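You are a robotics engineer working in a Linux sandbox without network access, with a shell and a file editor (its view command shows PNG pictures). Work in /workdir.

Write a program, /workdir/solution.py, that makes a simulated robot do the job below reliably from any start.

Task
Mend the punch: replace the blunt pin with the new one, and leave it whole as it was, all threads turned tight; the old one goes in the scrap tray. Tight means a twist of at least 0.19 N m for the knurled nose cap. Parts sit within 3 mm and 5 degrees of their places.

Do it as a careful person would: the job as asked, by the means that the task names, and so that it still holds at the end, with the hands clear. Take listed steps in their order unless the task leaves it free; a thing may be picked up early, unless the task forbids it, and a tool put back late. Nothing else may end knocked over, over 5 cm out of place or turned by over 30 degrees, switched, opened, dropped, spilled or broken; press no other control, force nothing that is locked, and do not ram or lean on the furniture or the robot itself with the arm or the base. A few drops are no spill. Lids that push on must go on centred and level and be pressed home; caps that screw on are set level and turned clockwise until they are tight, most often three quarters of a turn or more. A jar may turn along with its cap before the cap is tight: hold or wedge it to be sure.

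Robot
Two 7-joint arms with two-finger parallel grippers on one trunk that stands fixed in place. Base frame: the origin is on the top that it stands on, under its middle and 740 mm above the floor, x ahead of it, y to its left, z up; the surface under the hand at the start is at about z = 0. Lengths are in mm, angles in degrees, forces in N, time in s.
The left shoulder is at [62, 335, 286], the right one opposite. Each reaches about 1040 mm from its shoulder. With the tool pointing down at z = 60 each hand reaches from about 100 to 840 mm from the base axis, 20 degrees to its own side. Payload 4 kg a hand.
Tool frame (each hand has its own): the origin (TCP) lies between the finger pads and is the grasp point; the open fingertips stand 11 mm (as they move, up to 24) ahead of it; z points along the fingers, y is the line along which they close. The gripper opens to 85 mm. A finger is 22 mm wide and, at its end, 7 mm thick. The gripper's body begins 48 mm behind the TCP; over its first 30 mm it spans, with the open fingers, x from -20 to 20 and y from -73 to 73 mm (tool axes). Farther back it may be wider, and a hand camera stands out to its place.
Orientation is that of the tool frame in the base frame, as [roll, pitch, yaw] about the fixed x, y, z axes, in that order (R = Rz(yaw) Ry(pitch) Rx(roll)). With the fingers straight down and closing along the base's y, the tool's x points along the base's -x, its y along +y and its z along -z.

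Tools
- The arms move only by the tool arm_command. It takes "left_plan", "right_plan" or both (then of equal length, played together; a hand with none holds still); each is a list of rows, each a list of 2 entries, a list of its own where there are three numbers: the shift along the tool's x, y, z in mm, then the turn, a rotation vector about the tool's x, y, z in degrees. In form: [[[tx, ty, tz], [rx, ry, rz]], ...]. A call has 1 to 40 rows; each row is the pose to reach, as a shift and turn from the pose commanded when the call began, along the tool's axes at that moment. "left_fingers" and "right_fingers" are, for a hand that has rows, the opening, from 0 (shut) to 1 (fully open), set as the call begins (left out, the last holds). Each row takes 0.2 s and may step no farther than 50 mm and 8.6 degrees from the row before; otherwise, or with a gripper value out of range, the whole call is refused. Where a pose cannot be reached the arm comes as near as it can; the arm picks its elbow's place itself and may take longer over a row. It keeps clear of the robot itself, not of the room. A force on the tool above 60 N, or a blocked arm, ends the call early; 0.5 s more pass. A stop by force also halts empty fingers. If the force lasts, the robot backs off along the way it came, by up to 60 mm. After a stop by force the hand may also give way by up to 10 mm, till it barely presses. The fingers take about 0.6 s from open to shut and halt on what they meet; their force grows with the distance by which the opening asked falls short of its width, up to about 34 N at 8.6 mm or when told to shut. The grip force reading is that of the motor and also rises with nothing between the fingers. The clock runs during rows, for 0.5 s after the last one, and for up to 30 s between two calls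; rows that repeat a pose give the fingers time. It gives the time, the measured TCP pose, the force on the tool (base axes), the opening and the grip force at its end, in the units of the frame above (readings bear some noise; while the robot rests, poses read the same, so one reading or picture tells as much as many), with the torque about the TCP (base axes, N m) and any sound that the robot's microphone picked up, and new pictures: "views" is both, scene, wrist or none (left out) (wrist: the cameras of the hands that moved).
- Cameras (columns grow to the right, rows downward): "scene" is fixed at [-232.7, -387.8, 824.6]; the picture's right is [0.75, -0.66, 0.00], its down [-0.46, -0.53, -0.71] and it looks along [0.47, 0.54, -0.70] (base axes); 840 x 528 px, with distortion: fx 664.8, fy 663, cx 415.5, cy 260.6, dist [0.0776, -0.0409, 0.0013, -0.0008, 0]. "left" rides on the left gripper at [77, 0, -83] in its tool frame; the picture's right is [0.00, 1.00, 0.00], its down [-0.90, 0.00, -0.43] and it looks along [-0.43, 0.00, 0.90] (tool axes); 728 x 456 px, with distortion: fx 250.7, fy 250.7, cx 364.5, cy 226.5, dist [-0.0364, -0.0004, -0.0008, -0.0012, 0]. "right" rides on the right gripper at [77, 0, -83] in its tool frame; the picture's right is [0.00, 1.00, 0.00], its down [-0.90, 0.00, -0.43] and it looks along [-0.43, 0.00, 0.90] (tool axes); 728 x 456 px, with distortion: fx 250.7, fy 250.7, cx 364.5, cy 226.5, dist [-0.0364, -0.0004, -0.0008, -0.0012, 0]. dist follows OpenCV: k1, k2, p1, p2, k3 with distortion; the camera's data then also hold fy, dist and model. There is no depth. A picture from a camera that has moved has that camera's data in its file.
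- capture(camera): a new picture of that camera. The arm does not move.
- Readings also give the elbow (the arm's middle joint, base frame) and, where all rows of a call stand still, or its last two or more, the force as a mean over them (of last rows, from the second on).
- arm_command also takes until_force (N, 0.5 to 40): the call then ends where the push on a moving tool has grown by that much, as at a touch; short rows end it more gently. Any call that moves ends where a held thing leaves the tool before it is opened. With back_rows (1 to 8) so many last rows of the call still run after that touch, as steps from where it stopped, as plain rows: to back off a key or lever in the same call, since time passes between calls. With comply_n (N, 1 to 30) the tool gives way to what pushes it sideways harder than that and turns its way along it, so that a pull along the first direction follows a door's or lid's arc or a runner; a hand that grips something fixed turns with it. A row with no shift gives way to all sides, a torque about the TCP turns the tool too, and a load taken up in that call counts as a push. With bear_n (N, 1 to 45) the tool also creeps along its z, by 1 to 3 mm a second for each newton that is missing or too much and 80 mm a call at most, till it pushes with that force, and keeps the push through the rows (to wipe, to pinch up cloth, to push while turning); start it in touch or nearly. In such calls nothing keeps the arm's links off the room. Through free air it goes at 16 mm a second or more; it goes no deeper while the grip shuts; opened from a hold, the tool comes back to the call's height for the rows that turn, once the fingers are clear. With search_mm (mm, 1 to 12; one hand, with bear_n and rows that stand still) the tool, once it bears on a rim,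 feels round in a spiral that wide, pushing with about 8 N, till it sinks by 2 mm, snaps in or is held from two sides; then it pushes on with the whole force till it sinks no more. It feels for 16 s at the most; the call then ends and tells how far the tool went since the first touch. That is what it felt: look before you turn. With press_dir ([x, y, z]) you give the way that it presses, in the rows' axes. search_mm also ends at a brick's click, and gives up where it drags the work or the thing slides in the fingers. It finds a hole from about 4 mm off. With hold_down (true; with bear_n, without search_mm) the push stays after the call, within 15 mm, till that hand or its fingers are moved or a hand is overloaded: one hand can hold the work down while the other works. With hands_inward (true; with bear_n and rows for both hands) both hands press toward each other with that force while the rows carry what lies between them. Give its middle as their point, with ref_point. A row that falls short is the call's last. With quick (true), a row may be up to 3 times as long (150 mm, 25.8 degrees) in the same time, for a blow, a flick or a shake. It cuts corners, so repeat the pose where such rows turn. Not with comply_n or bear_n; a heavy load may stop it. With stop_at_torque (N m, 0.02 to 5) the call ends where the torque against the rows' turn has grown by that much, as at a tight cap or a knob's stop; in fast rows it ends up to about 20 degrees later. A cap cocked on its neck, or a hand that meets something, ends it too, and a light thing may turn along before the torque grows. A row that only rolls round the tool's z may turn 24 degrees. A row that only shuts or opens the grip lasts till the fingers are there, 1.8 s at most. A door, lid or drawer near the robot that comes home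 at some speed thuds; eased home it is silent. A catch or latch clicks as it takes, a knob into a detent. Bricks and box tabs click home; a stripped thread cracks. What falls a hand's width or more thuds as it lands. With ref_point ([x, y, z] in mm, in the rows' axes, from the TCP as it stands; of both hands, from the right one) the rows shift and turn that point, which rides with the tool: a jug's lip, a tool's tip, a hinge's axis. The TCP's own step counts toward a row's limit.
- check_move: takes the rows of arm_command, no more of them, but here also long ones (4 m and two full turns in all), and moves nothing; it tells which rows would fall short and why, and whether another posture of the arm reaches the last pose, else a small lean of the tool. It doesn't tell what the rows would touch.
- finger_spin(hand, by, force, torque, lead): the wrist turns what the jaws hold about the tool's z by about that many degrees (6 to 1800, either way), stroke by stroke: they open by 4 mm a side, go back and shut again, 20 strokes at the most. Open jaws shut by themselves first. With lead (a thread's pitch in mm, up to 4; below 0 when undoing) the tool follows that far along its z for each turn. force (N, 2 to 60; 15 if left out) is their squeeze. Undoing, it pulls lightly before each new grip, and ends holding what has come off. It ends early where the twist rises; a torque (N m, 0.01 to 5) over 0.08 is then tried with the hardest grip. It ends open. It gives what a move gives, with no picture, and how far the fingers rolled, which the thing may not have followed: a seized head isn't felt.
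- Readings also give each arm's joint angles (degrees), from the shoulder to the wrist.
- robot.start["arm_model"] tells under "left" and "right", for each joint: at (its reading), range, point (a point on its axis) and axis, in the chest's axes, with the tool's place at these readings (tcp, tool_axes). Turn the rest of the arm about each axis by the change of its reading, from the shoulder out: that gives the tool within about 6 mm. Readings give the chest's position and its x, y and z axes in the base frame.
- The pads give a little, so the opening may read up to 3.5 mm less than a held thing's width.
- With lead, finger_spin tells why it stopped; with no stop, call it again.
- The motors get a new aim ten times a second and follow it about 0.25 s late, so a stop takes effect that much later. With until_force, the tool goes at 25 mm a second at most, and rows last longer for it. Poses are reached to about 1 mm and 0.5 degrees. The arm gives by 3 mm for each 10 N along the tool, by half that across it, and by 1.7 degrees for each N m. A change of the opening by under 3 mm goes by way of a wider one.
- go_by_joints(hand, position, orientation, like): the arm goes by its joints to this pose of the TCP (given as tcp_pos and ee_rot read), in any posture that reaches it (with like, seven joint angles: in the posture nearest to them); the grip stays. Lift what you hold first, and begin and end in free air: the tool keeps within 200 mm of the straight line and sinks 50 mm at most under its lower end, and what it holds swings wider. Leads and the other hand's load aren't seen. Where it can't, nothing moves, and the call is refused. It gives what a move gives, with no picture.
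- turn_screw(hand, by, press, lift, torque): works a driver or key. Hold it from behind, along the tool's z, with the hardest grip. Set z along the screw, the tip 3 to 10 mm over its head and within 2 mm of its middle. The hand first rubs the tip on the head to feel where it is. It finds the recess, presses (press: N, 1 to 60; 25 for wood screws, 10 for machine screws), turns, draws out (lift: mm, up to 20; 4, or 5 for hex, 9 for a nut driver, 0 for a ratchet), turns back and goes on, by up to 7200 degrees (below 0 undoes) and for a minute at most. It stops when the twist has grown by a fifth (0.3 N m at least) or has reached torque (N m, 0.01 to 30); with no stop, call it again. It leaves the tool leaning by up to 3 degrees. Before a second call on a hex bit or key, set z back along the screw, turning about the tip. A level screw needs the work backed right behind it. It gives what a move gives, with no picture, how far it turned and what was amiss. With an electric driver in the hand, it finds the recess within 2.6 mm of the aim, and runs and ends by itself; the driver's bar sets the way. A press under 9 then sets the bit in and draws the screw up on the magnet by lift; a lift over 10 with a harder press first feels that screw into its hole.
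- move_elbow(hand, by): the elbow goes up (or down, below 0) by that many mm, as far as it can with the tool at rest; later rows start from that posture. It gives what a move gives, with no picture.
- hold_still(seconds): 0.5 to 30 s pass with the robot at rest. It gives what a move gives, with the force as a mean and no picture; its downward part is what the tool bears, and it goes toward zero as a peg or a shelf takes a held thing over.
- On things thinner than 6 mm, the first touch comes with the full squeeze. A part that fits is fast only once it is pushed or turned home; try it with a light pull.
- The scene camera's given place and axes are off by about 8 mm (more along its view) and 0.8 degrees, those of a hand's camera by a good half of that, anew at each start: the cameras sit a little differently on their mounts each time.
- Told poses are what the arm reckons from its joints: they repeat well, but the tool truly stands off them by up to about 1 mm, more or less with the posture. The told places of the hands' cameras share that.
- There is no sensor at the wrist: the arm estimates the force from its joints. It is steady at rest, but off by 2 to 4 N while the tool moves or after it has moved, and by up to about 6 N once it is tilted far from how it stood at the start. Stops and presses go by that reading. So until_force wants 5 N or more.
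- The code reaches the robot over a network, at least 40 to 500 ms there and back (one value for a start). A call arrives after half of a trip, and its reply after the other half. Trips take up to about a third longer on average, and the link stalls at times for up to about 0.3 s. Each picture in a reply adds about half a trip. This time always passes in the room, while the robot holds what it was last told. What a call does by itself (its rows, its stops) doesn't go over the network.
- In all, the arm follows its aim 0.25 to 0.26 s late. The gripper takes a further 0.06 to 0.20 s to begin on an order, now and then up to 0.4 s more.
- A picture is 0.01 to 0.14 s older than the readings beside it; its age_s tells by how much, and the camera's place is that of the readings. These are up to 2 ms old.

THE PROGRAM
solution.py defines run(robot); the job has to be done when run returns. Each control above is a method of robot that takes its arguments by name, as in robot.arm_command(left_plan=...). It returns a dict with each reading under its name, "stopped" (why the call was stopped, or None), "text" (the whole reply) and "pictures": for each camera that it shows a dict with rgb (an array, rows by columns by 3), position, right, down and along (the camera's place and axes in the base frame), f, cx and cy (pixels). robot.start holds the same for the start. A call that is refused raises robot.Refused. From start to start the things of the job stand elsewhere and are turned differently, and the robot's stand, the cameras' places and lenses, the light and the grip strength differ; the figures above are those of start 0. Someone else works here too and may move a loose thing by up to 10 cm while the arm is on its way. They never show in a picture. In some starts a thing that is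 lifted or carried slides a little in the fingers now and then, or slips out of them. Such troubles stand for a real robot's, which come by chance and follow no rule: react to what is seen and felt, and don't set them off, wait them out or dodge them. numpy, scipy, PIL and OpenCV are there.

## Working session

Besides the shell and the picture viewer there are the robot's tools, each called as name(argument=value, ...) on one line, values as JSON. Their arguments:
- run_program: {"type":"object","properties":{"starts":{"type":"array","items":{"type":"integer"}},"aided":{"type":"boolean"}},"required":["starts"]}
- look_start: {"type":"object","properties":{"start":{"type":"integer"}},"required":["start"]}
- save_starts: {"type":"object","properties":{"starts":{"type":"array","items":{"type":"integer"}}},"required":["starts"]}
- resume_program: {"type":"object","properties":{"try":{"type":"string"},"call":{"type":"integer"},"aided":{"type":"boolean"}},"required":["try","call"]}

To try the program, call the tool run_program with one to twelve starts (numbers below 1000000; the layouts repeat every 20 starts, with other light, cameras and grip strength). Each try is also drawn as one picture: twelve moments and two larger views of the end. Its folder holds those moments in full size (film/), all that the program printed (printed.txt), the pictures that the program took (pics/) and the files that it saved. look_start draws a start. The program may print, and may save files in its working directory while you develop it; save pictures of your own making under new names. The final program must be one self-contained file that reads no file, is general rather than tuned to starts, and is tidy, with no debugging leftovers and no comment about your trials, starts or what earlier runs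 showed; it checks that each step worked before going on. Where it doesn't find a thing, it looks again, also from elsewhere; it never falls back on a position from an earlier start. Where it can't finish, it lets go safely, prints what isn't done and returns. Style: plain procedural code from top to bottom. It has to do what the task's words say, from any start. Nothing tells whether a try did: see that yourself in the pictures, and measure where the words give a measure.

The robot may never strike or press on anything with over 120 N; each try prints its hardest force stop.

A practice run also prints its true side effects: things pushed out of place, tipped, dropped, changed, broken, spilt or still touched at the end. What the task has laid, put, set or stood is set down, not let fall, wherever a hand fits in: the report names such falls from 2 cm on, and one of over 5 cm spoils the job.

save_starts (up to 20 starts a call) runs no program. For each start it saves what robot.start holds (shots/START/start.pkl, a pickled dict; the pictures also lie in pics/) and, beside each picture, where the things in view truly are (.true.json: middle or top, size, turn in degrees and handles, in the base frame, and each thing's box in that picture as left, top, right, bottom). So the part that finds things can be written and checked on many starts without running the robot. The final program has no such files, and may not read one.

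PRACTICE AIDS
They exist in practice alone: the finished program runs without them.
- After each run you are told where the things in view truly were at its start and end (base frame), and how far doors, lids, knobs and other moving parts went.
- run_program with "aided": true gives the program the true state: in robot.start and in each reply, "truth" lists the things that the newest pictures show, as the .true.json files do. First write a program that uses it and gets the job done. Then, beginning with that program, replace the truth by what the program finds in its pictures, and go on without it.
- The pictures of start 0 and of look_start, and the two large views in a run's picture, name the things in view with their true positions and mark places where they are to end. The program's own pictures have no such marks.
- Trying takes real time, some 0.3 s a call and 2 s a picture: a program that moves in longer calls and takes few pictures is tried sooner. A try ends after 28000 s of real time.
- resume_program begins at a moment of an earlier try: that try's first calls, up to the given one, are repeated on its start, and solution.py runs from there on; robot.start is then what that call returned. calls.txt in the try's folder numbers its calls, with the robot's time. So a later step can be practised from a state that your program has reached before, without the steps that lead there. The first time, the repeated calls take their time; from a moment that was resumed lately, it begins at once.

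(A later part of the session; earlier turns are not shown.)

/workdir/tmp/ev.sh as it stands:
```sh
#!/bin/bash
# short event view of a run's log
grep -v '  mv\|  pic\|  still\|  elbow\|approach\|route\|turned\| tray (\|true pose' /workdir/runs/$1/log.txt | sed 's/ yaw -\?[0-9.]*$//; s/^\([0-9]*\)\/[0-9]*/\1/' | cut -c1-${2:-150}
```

run_program(starts=[57,59,40,43,45,46,48,54], aided=true)

```text
start 57: the program ran to its end; ended at 996 s after 616 calls; force stops 0; side effects: none; picture: runs/023_start57/film.png
truly, at the start (base frame, mm): new pin middle [237.0, -1.0, 40.0], turned -128.0 degrees; knurled nose cap middle [253.0, -70.0, 94.0], turned -90.0 degrees; blunt pin middle [253.0, -70.0, 97.0], turned -90.0 degrees; scrap tray top [278.0, -310.0, 4.0], turned -90.0 degrees; marking punch leaflet middle [568.0, -26.0, 133.0], turned -75.0 degrees; scrap tray middle [278.0, -310.0, 14.0], turned -90.0 degrees
truly, at the end (base frame, mm): new pin middle [356.0, -11.0, 9.0], turned 171.0 degrees; bronze guide bush middle [255.0, -68.0, 105.0], turned -63.0 degrees; knurled nose cap middle [253.0, -70.0, 100.0], turned 91.0 degrees; blunt pin middle [291.0, -307.0, 13.0], turned -6.0 degrees; scrap tray top [278.0, -310.0, 4.0], turned -90.0 degrees; scrap tray middle [278.0, -310.0, 14.0], turned -90.0 degrees; marking punch leaflet middle [568.0, -26.0, 133.0], turned -75.0 degrees
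The punch is mended and the old pin is in the scrap tray.

start 59: the program ran to its end; ended at 486 s after 303 calls; force stops 0; side effects: none; picture: runs/023_start59/film.png
truly, at the start (base frame, mm): new pin middle [222.0, 234.0, 9.0], turned -129.0 degrees; knurled nose cap middle [203.0, -70.0, 94.0], turned -90.0 degrees; blunt pin middle [203.0, -70.0, 97.0], turned -90.0 degrees; scrap tray top [228.0, -310.0, 4.0], turned -90.0 degrees; marking punch leaflet middle [551.0, -209.0, 133.0], turned -81.0 degrees; scrap tray middle [228.0, -310.0, 14.0], turned -90.0 degrees
truly, at the end (base frame, mm): new pin middle [259.0, 225.0, 11.0], turned -145.0 degrees; bronze guide bush middle [204.0, -71.0, 105.0], turned -90.0 degrees; knurled nose cap middle [203.0, -70.0, 100.0], turned -177.0 degrees; blunt pin middle [229.0, -306.0, 13.0], turned 2.0 degrees; scrap tray top [228.0, -311.0, 4.0], turned -90.0 degrees; scrap tray middle [228.0, -311.0, 14.0], turned -90.0 degrees; marking punch leaflet middle [551.0, -209.0, 133.0], turned -81.0 degrees
The punch is mended and the old pin is in the scrap tray.

start 40: the program ran to its end; ended at 543 s after 344 calls; force stops 0; side effects: none; picture: runs/023_start40/film.png
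truly, at the start (base frame, mm): new pin middle [112.0, 82.0, 40.0], turned -89.0 degrees; knurled nose cap middle [203.0, 80.0, 94.0], turned -90.0 degrees; blunt pin middle [203.0, 80.0, 97.0], turned -90.0 degrees; scrap tray top [228.0, -160.0, 4.0], turned -90.0 degrees; marking punch leaflet middle [528.0, 160.0, 133.0], turned -95.0 degrees; scrap tray middle [228.0, -160.0, 14.0], turned -90.0 degrees
truly, at the end (base frame, mm): new pin middle [203.0, 80.0, 97.0], turned -89.0 degrees; green die spring middle [378.0, 190.0, 10.0], turned -150.0 degrees; bronze guide bush middle [295.0, 116.0, 11.0], turned 158.0 degrees; knurled nose cap middle [203.0, 80.0, 100.0], turned -90.0 degrees; blunt pin middle [228.0, -179.0, 13.0], turned 158.0 degrees; scrap tray top [228.0, -181.0, 4.0], turned -86.0 degrees; marking punch leaflet middle [528.0, 160.0, 133.0], turned -95.0 degrees; scrap tray middle [228.0, -181.0, 14.0], turned -86.0 degrees
The punch is mended and the old pin is in the scrap tray.

start 43: the program ran to its end; ended at 759 s after 424 calls; force stops 0; side effects: none; picture: runs/023_start43/film.png
truly, at the start (base frame, mm): new pin middle [265.0, -2.0, 40.0], turned 69.0 degrees; knurled nose cap middle [253.0, -70.0, 94.0], turned -90.0 degrees; blunt pin middle [253.0, -70.0, 97.0], turned -90.0 degrees; scrap tray top [278.0, -310.0, 4.0], turned -90.0 degrees; marking punch leaflet middle [558.0, -35.0, 133.0], turned -97.0 degrees; scrap tray middle [278.0, -310.0, 14.0], turned -90.0 degrees
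truly, at the end (base frame, mm): new pin middle [253.0, -70.0, 97.0], turned -47.0 degrees; knurled nose cap middle [253.0, -70.0, 100.0], turned 152.0 degrees; blunt pin middle [279.0, -294.0, 13.0], turned 0.0 degrees; scrap tray top [278.0, -307.0, 4.0], turned -90.0 degrees; scrap tray middle [278.0, -307.0, 14.0], turned -90.0 degrees; marking punch leaflet middle [558.0, -35.0, 133.0], turned -97.0 degrees
The punch is mended and the old pin is in the scrap tray.

start 45: the program ran to its end; ended at 912 s after 474 calls; force stops 0; side effects: none; picture: runs/023_start45/film.png
truly, at the start (base frame, mm): new pin middle [94.0, 125.0, 40.0], turned 45.0 degrees; knurled nose cap middle [203.0, 130.0, 94.0], turned -90.0 degrees; blunt pin middle [203.0, 130.0, 97.0], turned -90.0 degrees; scrap tray top [228.0, -110.0, 4.0], turned -90.0 degrees; marking punch leaflet middle [570.0, 29.0, 133.0], turned -85.0 degrees; scrap tray middle [228.0, -110.0, 14.0], turned -90.0 degrees
truly, at the end (base frame, mm): new pin middle [203.0, 130.0, 97.0], turned 60.0 degrees; knurled nose cap middle [203.0, 130.0, 100.0], turned -143.0 degrees; blunt pin middle [228.0, -114.0, 13.0], turned -1.0 degrees; scrap tray top [227.0, -111.0, 4.0], turned -89.0 degrees; scrap tray middle [227.0, -111.0, 14.0], turned -89.0 degrees; marking punch leaflet middle [570.0, 29.0, 133.0], turned -85.0 degrees
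The punch is mended and the old pin is in the scrap tray.

start 46: the program ran to its end; ended at 529 s after 351 calls; force stops 0; side effects: mp pin worn was dropped, not set down; picture: runs/023_start46/film.png
truly, at the start (base frame, mm): new pin middle [155.0, 12.0, 40.0], turned -156.0 degrees; knurled nose cap middle [203.0, 80.0, 94.0], turned -90.0 degrees; blunt pin middle [203.0, 80.0, 97.0], turned -90.0 degrees; scrap tray top [228.0, -160.0, 4.0], turned -90.0 degrees; marking punch leaflet middle [557.0, -52.0, 133.0], turned -70.0 degrees; scrap tray middle [228.0, -160.0, 14.0], turned -90.0 degrees
truly, at the end (base frame, mm): new pin middle [203.0, 80.0, 97.0], turned -157.0 degrees; knurled nose cap middle [203.0, 80.0, 100.0], turned 91.0 degrees; blunt pin middle [319.0, 46.0, 9.0], turned -54.0 degrees; scrap tray top [228.0, -160.0, 4.0], turned -90.0 degrees; scrap tray middle [228.0, -160.0, 14.0], turned -90.0 degrees; marking punch leaflet middle [557.0, -52.0, 133.0], turned -70.0 degrees
The punch is mended and the old pin is in the scrap tray.

start 48: the program ran to its end; ended at 588 s after 398 calls; force stops 0; side effects: none; picture: runs/023_start48/film.png
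truly, at the start (base frame, mm): new pin middle [220.0, 51.0, 40.0], turned 156.0 degrees; knurled nose cap middle [153.0, -70.0, 94.0], turned -90.0 degrees; blunt pin middle [153.0, -70.0, 97.0], turned -90.0 degrees; scrap tray top [178.0, -310.0, 4.0], turned -90.0 degrees; marking punch leaflet middle [488.0, 10.0, 133.0], turned -104.0 degrees; scrap tray middle [178.0, -310.0, 14.0], turned -90.0 degrees
truly, at the end (base frame, mm): new pin middle [153.0, -70.0, 97.0], turned 119.0 degrees; knurled nose cap middle [153.0, -70.0, 100.0], turned -87.0 degrees; blunt pin middle [181.0, -313.0, 13.0], turned -23.0 degrees; scrap tray top [178.0, -310.0, 4.0], turned -90.0 degrees; marking punch leaflet middle [488.0, 10.0, 133.0], turned -104.0 degrees; scrap tray middle [178.0, -310.0, 14.0], turned -90.0 degrees
The punch is mended and the old pin is in the scrap tray.

start 54: the program ran to its end; ended at 565 s after 354 calls; force stops 0; side effects: none; picture: runs/023_start54/film.png
truly, at the start (base frame, mm): new pin middle [115.0, 26.0, 40.0], turned -36.0 degrees; knurled nose cap middle [203.0, 30.0, 94.0], turned -90.0 degrees; blunt pin middle [203.0, 30.0, 97.0], turned -90.0 degrees; scrap tray top [228.0, -210.0, 4.0], turned -90.0 degrees; marking punch leaflet middle [576.0, 49.0, 133.0], turned -79.0 degrees; scrap tray middle [228.0, -210.0, 14.0], turned -90.0 degrees
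truly, at the end (base frame, mm): new pin middle [203.0, 30.0, 97.0], turned -23.0 degrees; knurled nose cap middle [203.0, 30.0, 100.0], turned -120.0 degrees; blunt pin middle [227.0, -209.0, 13.0], turned 177.0 degrees; scrap tray top [228.0, -210.0, 4.0], turned -90.0 degrees; scrap tray middle [228.0, -210.0, 14.0], turned -90.0 degrees; marking punch leaflet middle [576.0, 49.0, 133.0], turned -79.0 degrees
The punch is mended and the old pin is in the scrap tray.
```

```bash
cd /workdir; for r in 57 59; do echo == $r; tmp/ev.sh 023_start$r 175 | sed -n '/scrap the old/,$p' | sed 's/\[0.00 0.00 1.00\]/UP/; s/TRUE/T/'; done
```

```text
== 57
287 ===== scrap the old pin
323 in tray 0.60 ([290.4 -306.3 13.9] [0.12 0.99 -0.02]) T [291.0, -307.0, 13.0] tilt 95
338 SEARCH old pin [279.0 -311.0 0.00] (28 29) ((291.0 -307.0 13.0) 95 -6.0)
338 sighting old pin (0.87 [292.6 -307.9 12.7] [-0.02 1.00 -0.10]) T [291.0, -307.0, 13.0] tilt 95
338 ===== fit the new pin
345 confirm new pin 0.62 [236.9 -1.58 40.0] UP shift [-0.60 -0.90 0.00] T [237.0, -1.0, 40.0] tilt 0
350 confirm new pin 0.78 [236.9 -2.33 40.0] UP shift [0.00 -0.75 0.00] T [237.0, -1.0, 40.0] tilt 0
361 INJECTED drop new pin [254.4 -69.9 123.3]
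361 DROPPED new pin [254.4 -69.9 123.3]
378 SEARCH new pin [254.4 -69.9 0.00] (33 34 35) ((266.0 -65.0 109.0) 22 -137.0)
378 on punch new pin 0.20 3.5 T [266.0, -65.0, 109.0] tilt 22
378 sighting new pin (0.50 [223.8 -274.6 8.7] [-0.07 0.99 -0.10]) T [266.0, -65.0, 109.0] tilt 22
378 sighting new pin (0.37 [380.9 -34.0 8.7] [-0.95 -0.29 -0.10]) T [266.0, -65.0, 109.0] tilt 22
405 SEARCH new pin [253.5 160.1 0.00] (36 37 38) ((266.0 -65.0 109.0) 22 -137.0)
405 sighting new pin (0.52 [8.2 56.7 8.7] [0.99 -0.13 -0.10]) T [266.0, -65.0, 109.0] tilt 22
456 calibrate right 6 ([2.20 0.28 -7.7 -0.18 0.17 -0.22] [252.6 -70.3 0.00] 90.0) T [374.0, -90.0, 29.0] tilt 0
473   closer new pin (0.33 [-39.0 90.4 8.7] [-0.03 -1.00 -0.10]) T [266.0, -65.0, 109.0] tilt 22
473 sighting new pin (0.47 [36.3 56.2 8.7] [0.74 -0.66 -0.10]) T [266.0, -65.0, 109.0] tilt 22
492 SEARCH new pin [253.5 -299.9 0.00] (48 49 50) ((266.0 -65.0 109.0) 22 -137.0)
492 sighting new pin (0.32 [222.6 -274.2 46.4] [0.16 -0.15 0.98]) T [266.0, -65.0, 109.0] tilt 22
492 sighting new pin (0.21 [382.8 -119.7 8.7] [0.69 0.71 -0.10]) T [266.0, -65.0, 109.0] tilt 22
519 SEARCH new pin [483.5 -69.9 0.00] (51 52 53) ((266.0 -65.0 109.0) 22 -137.0)
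519 sighting new pin (0.64 [335.5 -324.3 8.7] [-0.13 -0.99 -0.10]) T [266.0, -65.0, 109.0] tilt 22
540   closer new pin (0.00 [335.5 -324.3 8.7] [-0.13 -0.99 -0.10]) T [266.0, -65.0, 109.0] tilt 22
540 sighting new pin (0.64 [335.5 -324.4 8.7] [-0.13 -0.99 -0.10]) T [266.0, -65.0, 109.0] tilt 22
573 SEARCH new pin [416.2 92.7 0.00] (57 58 59) ((266.0 -65.0 109.0) 22 -137.0)
573 sighting new pin (0.53 [275.9 -230.0 8.7] [-0.97 -0.23 -0.10]) T [266.0, -65.0, 109.0] tilt 22
595   closer new pin (0.50 [279.2 -239.0 15.1] [1.00 -0.01 0.04]) T [266.0, -65.0, 109.0] tilt 22
595 sighting new pin (0.48 [283.8 -234.2 8.7] [0.99 -0.06 -0.10]) T [266.0, -65.0, 109.0] tilt 22
612 SEARCH new pin [416.2 -232.5 0.00] (63 64 65) ((266.0 -65.0 109.0) 22 -137.0)
612 sighting new pin (0.47 [335.6 -293.1 8.7] [-0.11 0.99 -0.10]) T [266.0, -65.0, 109.0] tilt 22
612 sighting new pin (0.47 [335.4 -293.1 8.7] [-0.11 0.99 -0.10]) T [266.0, -65.0, 109.0] tilt 22
640 SEARCH new pin [90.9 92.7 0.00] (66 67 68) ((266.0 -65.0 109.0) 22 -137.0)
640 sighting new pin (0.50 [253.4 -0.58 8.7] [-0.99 -0.08 -0.10]) T [266.0, -65.0, 109.0] tilt 22
640 sighting new pin (0.38 [214.3 -97.1 20.7] [-0.15 0.98 -0.10]) T [266.0, -65.0, 109.0] tilt 22
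683 SEARCH new pin [90.9 -232.5 0.00] (70) ((266.0 -65.0 109.0) 22 -137.0)
699 SEARCH new pin [253.5 390.1 0.00] (71 72 73) ((266.0 -65.0 109.0) 22 -137.0)
699 sighting new pin (0.40 [368.1 608.5 8.7] [-1.00 -0.00 -0.10]) T [266.0, -65.0, 109.0] tilt 22
699 sighting new pin (0.36 [68.5 609.2 8.7] [0.99 0.11 -0.10]) T [266.0, -65.0, 109.0] tilt 22
732 SEARCH new pin [253.5 -529.9 0.00] (74 75 76) ((266.0 -65.0 109.0) 22 -137.0)
732 sighting new pin (0.45 [277.3 -382.0 8.7] [-1.00 0.01 -0.10]) T [266.0, -65.0, 109.0] tilt 22
732 sighting new pin (0.44 [280.5 -382.7 8.7] [1.00 -0.02 -0.10]) T [266.0, -65.0, 109.0] tilt 22
732 SEARCH new pin [713.5 -69.9 0.00] () None
766 SEARCH new pin [578.8 255.4 0.00] (77 78 79) ((266.0 -65.0 109.0) 22 -137.0)
766 sighting new pin (0.72 [356.6 166.1 8.7] [-0.05 -0.99 -0.10]) T [266.0, -65.0, 109.0] tilt 22
788   closer new pin (0.54 [362.3 169.2 8.7] [-0.17 -0.98 -0.10]) T [266.0, -65.0, 109.0] tilt 22
788 sighting new pin (0.72 [356.5 166.1 8.7] [-0.04 -0.99 -0.10]) T [266.0, -65.0, 109.0] tilt 22
820 SEARCH new pin [578.8 -395.2 0.00] (83 84 85) ((266.0 -65.0 109.0) 22 -137.0)
820 sighting new pin (0.56 [340.4 -325.4 8.7] [-0.12 -0.99 -0.10]) T [266.0, -65.0, 109.0] tilt 22
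820 sighting new pin (0.52 [339.6 -270.6 8.7] [-0.00 -1.00 -0.10]) T [266.0, -65.0, 109.0] tilt 22
847   closer new pin (0.51 [334.0 -325.0 8.7] [-0.08 -0.99 -0.10]) T [266.0, -65.0, 109.0] tilt 22
847 STUCK the new pin isn't in sight
852 ===== fit the spring
875 confirm spring 1.25 [204.1 -249.2 11.0] UP shift [0.60 0.00 0.00] T [203.0, -249.0, 11.0] tilt 0
882 confirm spring 0.97 [204.8 -248.9 11.0] UP shift [0.68 0.30 0.00] T [203.0, -249.0, 11.0] tilt 0
894 fit spring [0.00 0.00 -6.0]
897 on punch spring 1.06 -2.50 T [252.0, -70.0, 86.0] tilt 0
897 ===== fit the bush
906 confirm bush 1.13 [373.6 29.3 8.0] UP shift [0.00 -0.60 0.00] T [374.0, 30.0, 8.0] tilt 0
912 confirm bush 1.15 [373.6 30.0 8.0] UP shift [0.00 0.75 0.00] T [374.0, 30.0, 8.0] tilt 0
925 fit bush [0.00 0.00 -6.0]
928 on punch bush 0.96 -2.50 T [256.0, -66.0, 105.0] tilt 0
928 ===== fit the cap
933 confirm cap 1.10 [373.5 -91.1 29.0] UP shift [-1.20 -0.60 0.00] T [374.0, -90.0, 29.0] tilt 0
939 confirm cap 1.24 [373.2 -91.0 29.0] UP shift [-0.30 0.08 0.00] T [374.0, -90.0, 29.0] tilt 0
944 INJECTED drop cap [373.9 -91.2 104.2]
944 DROPPED cap [373.9 -91.2 104.2]
964 SEARCH cap [373.9 -91.2 0.00] (99 100 101) ((375.0 -91.0 29.0) 0 91.0)
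964 sighting cap (1.12 [375.4 -90.7 29.0] UP) T [375.0, -91.0, 29.0] tilt 0
969 confirm cap 0.97 [374.2 -90.7 29.0] UP shift [-1.20 0.00 0.00] T [375.0, -91.0, 29.0] tilt 0
975 confirm cap 1.10 [374.1 -90.3 29.0] UP shift [-0.07 0.38 0.00] T [375.0, -91.0, 29.0] tilt 0
991 fit cap [-0.93 -0.10 0.70]
994 on punch cap 0.99 -0.50 T [253.0, -70.0, 100.0] tilt 0
== 59
285 ===== scrap the old pin
317 in tray 0.96 ([228.3 -308.8 14.4] [0.06 0.99 0.14]) T [229.0, -306.0, 13.0] tilt 95
317 ===== fit the new pin
322 confirm new pin 1.04 [222.7 233.6 8.7] [-0.96 0.26 -0.10] shift [0.30 0.60 0.00] T [222.0, 234.0, 9.0] tilt 95
336 SEARCH cap [287.2 158.0 0.00] (32 33 34) ((432.0 197.0 19.0) 90 53.0)
336 sighting cap (1.42 [430.9 195.9 18.5] [0.80 -0.60 0.00]) T [432.0, 197.0, 19.0] tilt 90
359   closer cap (1.38 [431.3 195.9 18.5] [0.79 -0.61 0.00]) T [432.0, 197.0, 19.0] tilt 90
367 confirm new pin 1.08 [222.1 233.9 8.7] [-0.96 0.26 -0.10] shift [-0.60 0.30 0.00] T [222.0, 234.0, 9.0] tilt 95
378 STUCK there is no room to set the new pin down
388 ===== fit the spring
392 confirm spring 1.27 [344.3 49.3 11.0] UP shift [1.50 0.60 0.00] T [344.0, 50.0, 11.0] tilt 0
398 confirm spring 1.20 [344.7 49.3 11.0] UP shift [0.38 0.00 0.00] T [344.0, 50.0, 11.0] tilt 0
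408 INJECTED drop spring [202.6 -70.0 98.3]
408 DROPPED spring [202.6 -70.0 98.3]
420 SEARCH spring [202.6 -70.0 0.00] (42 43 44) ((201.0 -71.0 86.0) 0 -90.0)
420 on punch spring 0.92 -3.0 T [201.0, -71.0, 86.0] tilt 0
420 ===== fit the bush
424 confirm bush 1.28 [322.8 -70.5 8.0] UP shift [-0.60 -0.30 0.00] T [324.0, -70.0, 8.0] tilt 0
430 confirm bush 1.26 [323.2 -70.8 8.0] UP shift [0.38 -0.30 0.00] T [324.0, -70.0, 8.0] tilt 0
441 fit bush [0.00 0.00 -6.0]
444 on punch bush 0.95 -3.0 T [204.0, -71.0, 105.0] tilt 0
444 ===== fit the cap
453 confirm cap 1.48 [431.0 196.5 18.5] [0.79 -0.61 0.00] shift [-0.30 0.60 0.00] T [432.0, 197.0, 19.0] tilt 90
481 fit cap [0.32 0.08 0.45]
484 on punch cap 0.99 1.50 T [203.0, -70.0, 100.0] tilt 0
```

```bash
cd /workdir && for r in 40 46; do echo == $r; tmp/ev.sh 023_start$r 175 | sed -n '/take the cap/,$p' | sed 's/\[0.00 0.00 1.00\]/UP/; s/TRUE/T/' | grep -v 'confirm.*UP'; done; grep -c . runs/023_start4[3458]/log.txt runs/023_start54/log.txt; grep STUCK runs/023_*/log.txt
```

```text
== 40
72 ===== take the cap off
168 INJECTED drop cap [322.7 80.5 106.0]
168 DROPPED cap [322.7 80.5 106.0]
180 SEARCH cap [322.7 80.5 0.00] (17 18 19) ((333.0 85.0 19.0) 90 120.0)
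180 sighting cap (1.43 [332.4 84.9 18.5] [0.86 0.51 0.00]) T [333.0, 85.0, 19.0] tilt 90
180 ===== take the bush off
198 INJECTED drop bush [322.3 -20.0 159.9]
198 DROPPED bush [322.3 -20.0 159.9]
212 SEARCH bush [322.3 -20.0 0.00] (20 21 22) ((271.0 42.0 11.0) 90 -86.0)
212 sighting bush (1.17 [270.2 41.5 11.0] [1.00 0.07 0.00]) T [271.0, 42.0, 11.0] tilt 90
227   closer bush (1.13 [269.9 41.9 11.0] [-1.00 -0.05 0.00]) T [271.0, 42.0, 11.0] tilt 90
227 ===== take the spring off
244 INJECTED drop spring [264.4 134.4 151.3]
244 DROPPED spring [264.4 134.4 151.3]
261 SEARCH spring [264.4 134.4 0.00] (26 27 28) ((379.0 190.0 10.0) 90 -149.0)
261 on punch spring 0.07 -3.0 T [379.0, 190.0, 10.0] tilt 90
261 sighting spring (0.92 [377.9 189.7 10.5] [-0.54 0.84 0.00]) T [379.0, 190.0, 10.0] tilt 90
286   closer spring (0.90 [378.2 190.1 10.5] [-0.51 0.86 0.00]) T [379.0, 190.0, 10.0] tilt 90
286 ===== scrap the old pin
305 INJECTED drop old pin [228.8 -160.0 143.2]
305 DROPPED old pin [228.8 -160.0 143.2]
321 SEARCH old pin [228.8 -160.0 0.00] (32 33 34) ((229.0 -34.0 9.0) 95 145.0)
321 sighting old pin (1.35 [228.5 -34.1 8.7] [-0.23 -0.97 -0.10]) T [229.0, -34.0, 9.0] tilt 95
344   closer old pin (1.15 [228.5 -33.4 8.7] [-0.23 -0.97 -0.10]) T [229.0, -34.0, 9.0] tilt 95
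350 confirm old pin 1.04 [228.2 -34.3 8.7] [-0.25 -0.96 -0.10] shift [-0.30 -0.90 0.00] T [229.0, -34.0, 9.0] tilt 95
356 confirm old pin 1.06 [227.9 -33.9 8.7] [-0.23 -0.97 -0.10] shift [-0.38 0.38 0.00] T [229.0, -34.0, 9.0] tilt 95
394 in tray 1.11 ([226.3 -179.0 12.7] [0.06 -0.99 -0.10]) T [228.0, -179.0, 13.0] tilt 95
394 ===== fit the new pin
418 fit new pin [0.29 -0.59 0.10]
421 on punch new pin 0.63 -0.50 T [203.0, 80.0, 97.0] tilt 0
421 ===== fit the spring
427 confirm spring 1.06 [378.2 189.8 10.5] [-0.50 0.87 0.00] shift [0.00 -0.30 0.00] T [379.0, 190.0, 10.0] tilt 90
433 confirm spring 1.01 [377.5 189.9 10.5] [-0.51 0.86 0.00] shift [-0.75 0.07 0.00] T [379.0, 190.0, 10.0] tilt 90
438 STUCK there is no room to set the spring down
448 ===== fit the bush
452 confirm bush 1.07 [270.5 41.6 11.0] [-1.00 -0.05 0.00] shift [0.60 -0.30 0.00] T [271.0, 42.0, 11.0] tilt 90
458 confirm bush 1.13 [270.9 41.3 11.0] [-1.00 -0.07 0.00] shift [0.38 -0.38 0.00] T [271.0, 42.0, 11.0] tilt 90
463 STUCK there is no room to set the bush down
473 ===== fit the cap
476 confirm cap 1.59 [333.0 84.9 18.5] [0.86 0.51 0.00] shift [0.60 0.00 0.00] T [333.0, 85.0, 19.0] tilt 90
483 confirm cap 1.23 [333.1 84.2 18.5] [0.86 0.51 0.00] shift [0.07 -0.67 0.00] T [333.0, 85.0, 19.0] tilt 90
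505 confirm cap 1.56 [322.8 58.6 18.5] [-0.00 -1.00 0.00] shift [-0.30 -1.30 0.00] T [324.0, 59.0, 19.0] tilt 90
509 confirm cap 1.27 [323.1 58.9 18.5] [-0.02 -1.00 0.00] shift [0.30 0.30 0.00] T [324.0, 59.0, 19.0] tilt 90
538 fit cap [0.76 0.09 0.98]
541 on punch cap 1.03 2.00 T [203.0, 80.0, 100.0] tilt 0
== 46
69 ===== take the cap off
172 ===== take the bush off
201 ===== take the spring off
218 INJECTED drop spring [309.5 160.5 144.0]
218 DROPPED spring [309.5 160.5 144.0]
231 SEARCH spring [309.5 160.5 0.00] (20 21 22) ((403.0 222.0 11.0) 0 -84.0)
231 sighting spring (1.18 [402.4 222.3 11.0] UP) T [403.0, 222.0, 11.0] tilt 0
252   closer spring (1.20 [402.8 222.0 11.0] UP) T [403.0, 222.0, 11.0] tilt 0
252 ===== scrap the old pin
270 INJECTED drop old pin [213.2 -73.8 137.5]
270 DROPPED old pin [213.2 -73.8 137.5]
284 SEARCH old pin [213.2 -73.8 0.00] (26 27 28) ((308.0 49.0 9.0) 95 19.0)
284 sighting old pin (0.95 [307.6 49.3 8.7] [-0.37 0.92 -0.10]) T [308.0, 49.0, 9.0] tilt 95
305   closer old pin (1.00 [307.5 49.0 8.7] [-0.36 0.93 -0.10]) T [308.0, 49.0, 9.0] tilt 95
305 STUCK the old pin can't be reached
309 ===== fit the new pin
330 fit new pin [0.28 -0.57 0.30]
332 on punch new pin 0.48 -1.50 T [203.0, 80.0, 97.0] tilt 0
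332 ===== fit the spring
360 fit spring [-0.51 -1.57 0.10]
363 on punch spring 0.75 -3.0 T [204.0, 81.0, 91.0] tilt 0
363 ===== fit the bush
389 fit bush [0.14 -0.81 0.40]
391 on punch bush 0.74 -3.0 T [203.0, 80.0, 110.0] tilt 0
391 ===== fit the cap
410 INJECTED drop cap [202.9 79.2 183.4]
410 DROPPED cap [202.9 79.2 183.4]
427 SEARCH cap [202.9 79.2 0.00] (46 47 48) ((241.0 165.0 29.0) 180 13.0)
427 on punch cap -0.20 -3.0 T [241.0, 165.0, 29.0] tilt 180
427 sighting cap (1.24 [240.8 165.7 29.0] [0.00 0.00 -1.00]) T [241.0, 165.0, 29.0] tilt 180
446   closer cap (1.23 [240.6 165.1 29.0] [0.00 0.00 -1.00]) T [241.0, 165.0, 29.0] tilt 180
452 confirm cap 1.17 [240.3 164.8 29.0] [0.00 0.00 -1.00] shift [-0.30 -0.30 0.00] T [241.0, 165.0, 29.0] tilt 180
459 confirm cap 0.85 [239.2 164.8 29.0] [0.00 0.00 -1.00] shift [-1.12 0.00 0.00] T [241.0, 165.0, 29.0] tilt 180
491 confirm cap 1.24 [317.6 180.7 18.5] [-0.01 -1.00 0.00] shift [-5.3 0.40 0.00] T [318.0, 181.0, 19.0] tilt 90
496 confirm cap 1.42 [317.3 181.6 18.5] [0.01 -1.00 0.00] shift [-0.30 0.90 0.00] T [318.0, 181.0, 19.0] tilt 90
504 confirm cap 1.06 [317.6 182.4 18.5] [0.01 -1.00 0.00] shift [0.38 0.75 0.00] T [318.0, 181.0, 19.0] tilt 90
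525 fit cap [1.33 0.07 -2.06]
527 on punch cap 1.02 -1.50 T [203.0, 80.0, 100.0] tilt 0
runs/023_start43/log.txt:485
runs/023_start45/log.txt:523
runs/023_start48/log.txt:447
runs/023_start54/log.txt:402
runs/023_start40/log.txt:438/22 STUCK there is no room to set the spring down
runs/023_start40/log.txt:463/23 STUCK there is no room to set the bush down
runs/023_start46/log.txt:305/17 STUCK the old pin can't be reached
runs/023_start57/log.txt:847/46 STUCK the new pin isn't in sight
runs/023_start59/log.txt:378/18 STUCK there is no room to set the new pin down
```

```bash
cd /workdir; ls; ls runs | tail -20; wc -l src/*.py; cat tmp/dev.json; cat build.py
```

```text
build.py
consts.py
core.py
geo.py
lib0.py
lib1.py
parts.py
pics
runs
see.py
shots
solution.py
src
src_v1
src_v2
start0
tmp
021_start31
021_start32
021_start34
021_start35
021_start36
021_start37
021_start38
021_start39
022_start51
022_start52
022_start57
022_start59
023_start40
023_start43
023_start45
023_start46
023_start48
023_start54
023_start57
023_start59
  114 src/00_head.py
  223 src/10_see.py
  139 src/20_parts.py
  134 src/30_room.py
  195 src/40_move.py
  182 src/50_look.py
  477 src/60_job.py
   88 src/dev.py
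 1552 total
{"drop": 0.6, "drops each": 1, "skip tighten": true, "go on": true}
import glob,sys
src=''.join(open(f).read() for f in sorted(glob.glob('/workdir/src/[0-9]*.py')))
if 'final' in sys.argv:
    src=''.join(l for l in src.splitlines(True) if not l.rstrip().endswith('# dev'))
else:
    src+=open('/workdir/src/dev.py').read()
open('/workdir/solution.py','w').write(src)
compile(src,'solution.py','exec'); print(len(src.splitlines()),'lines')
```

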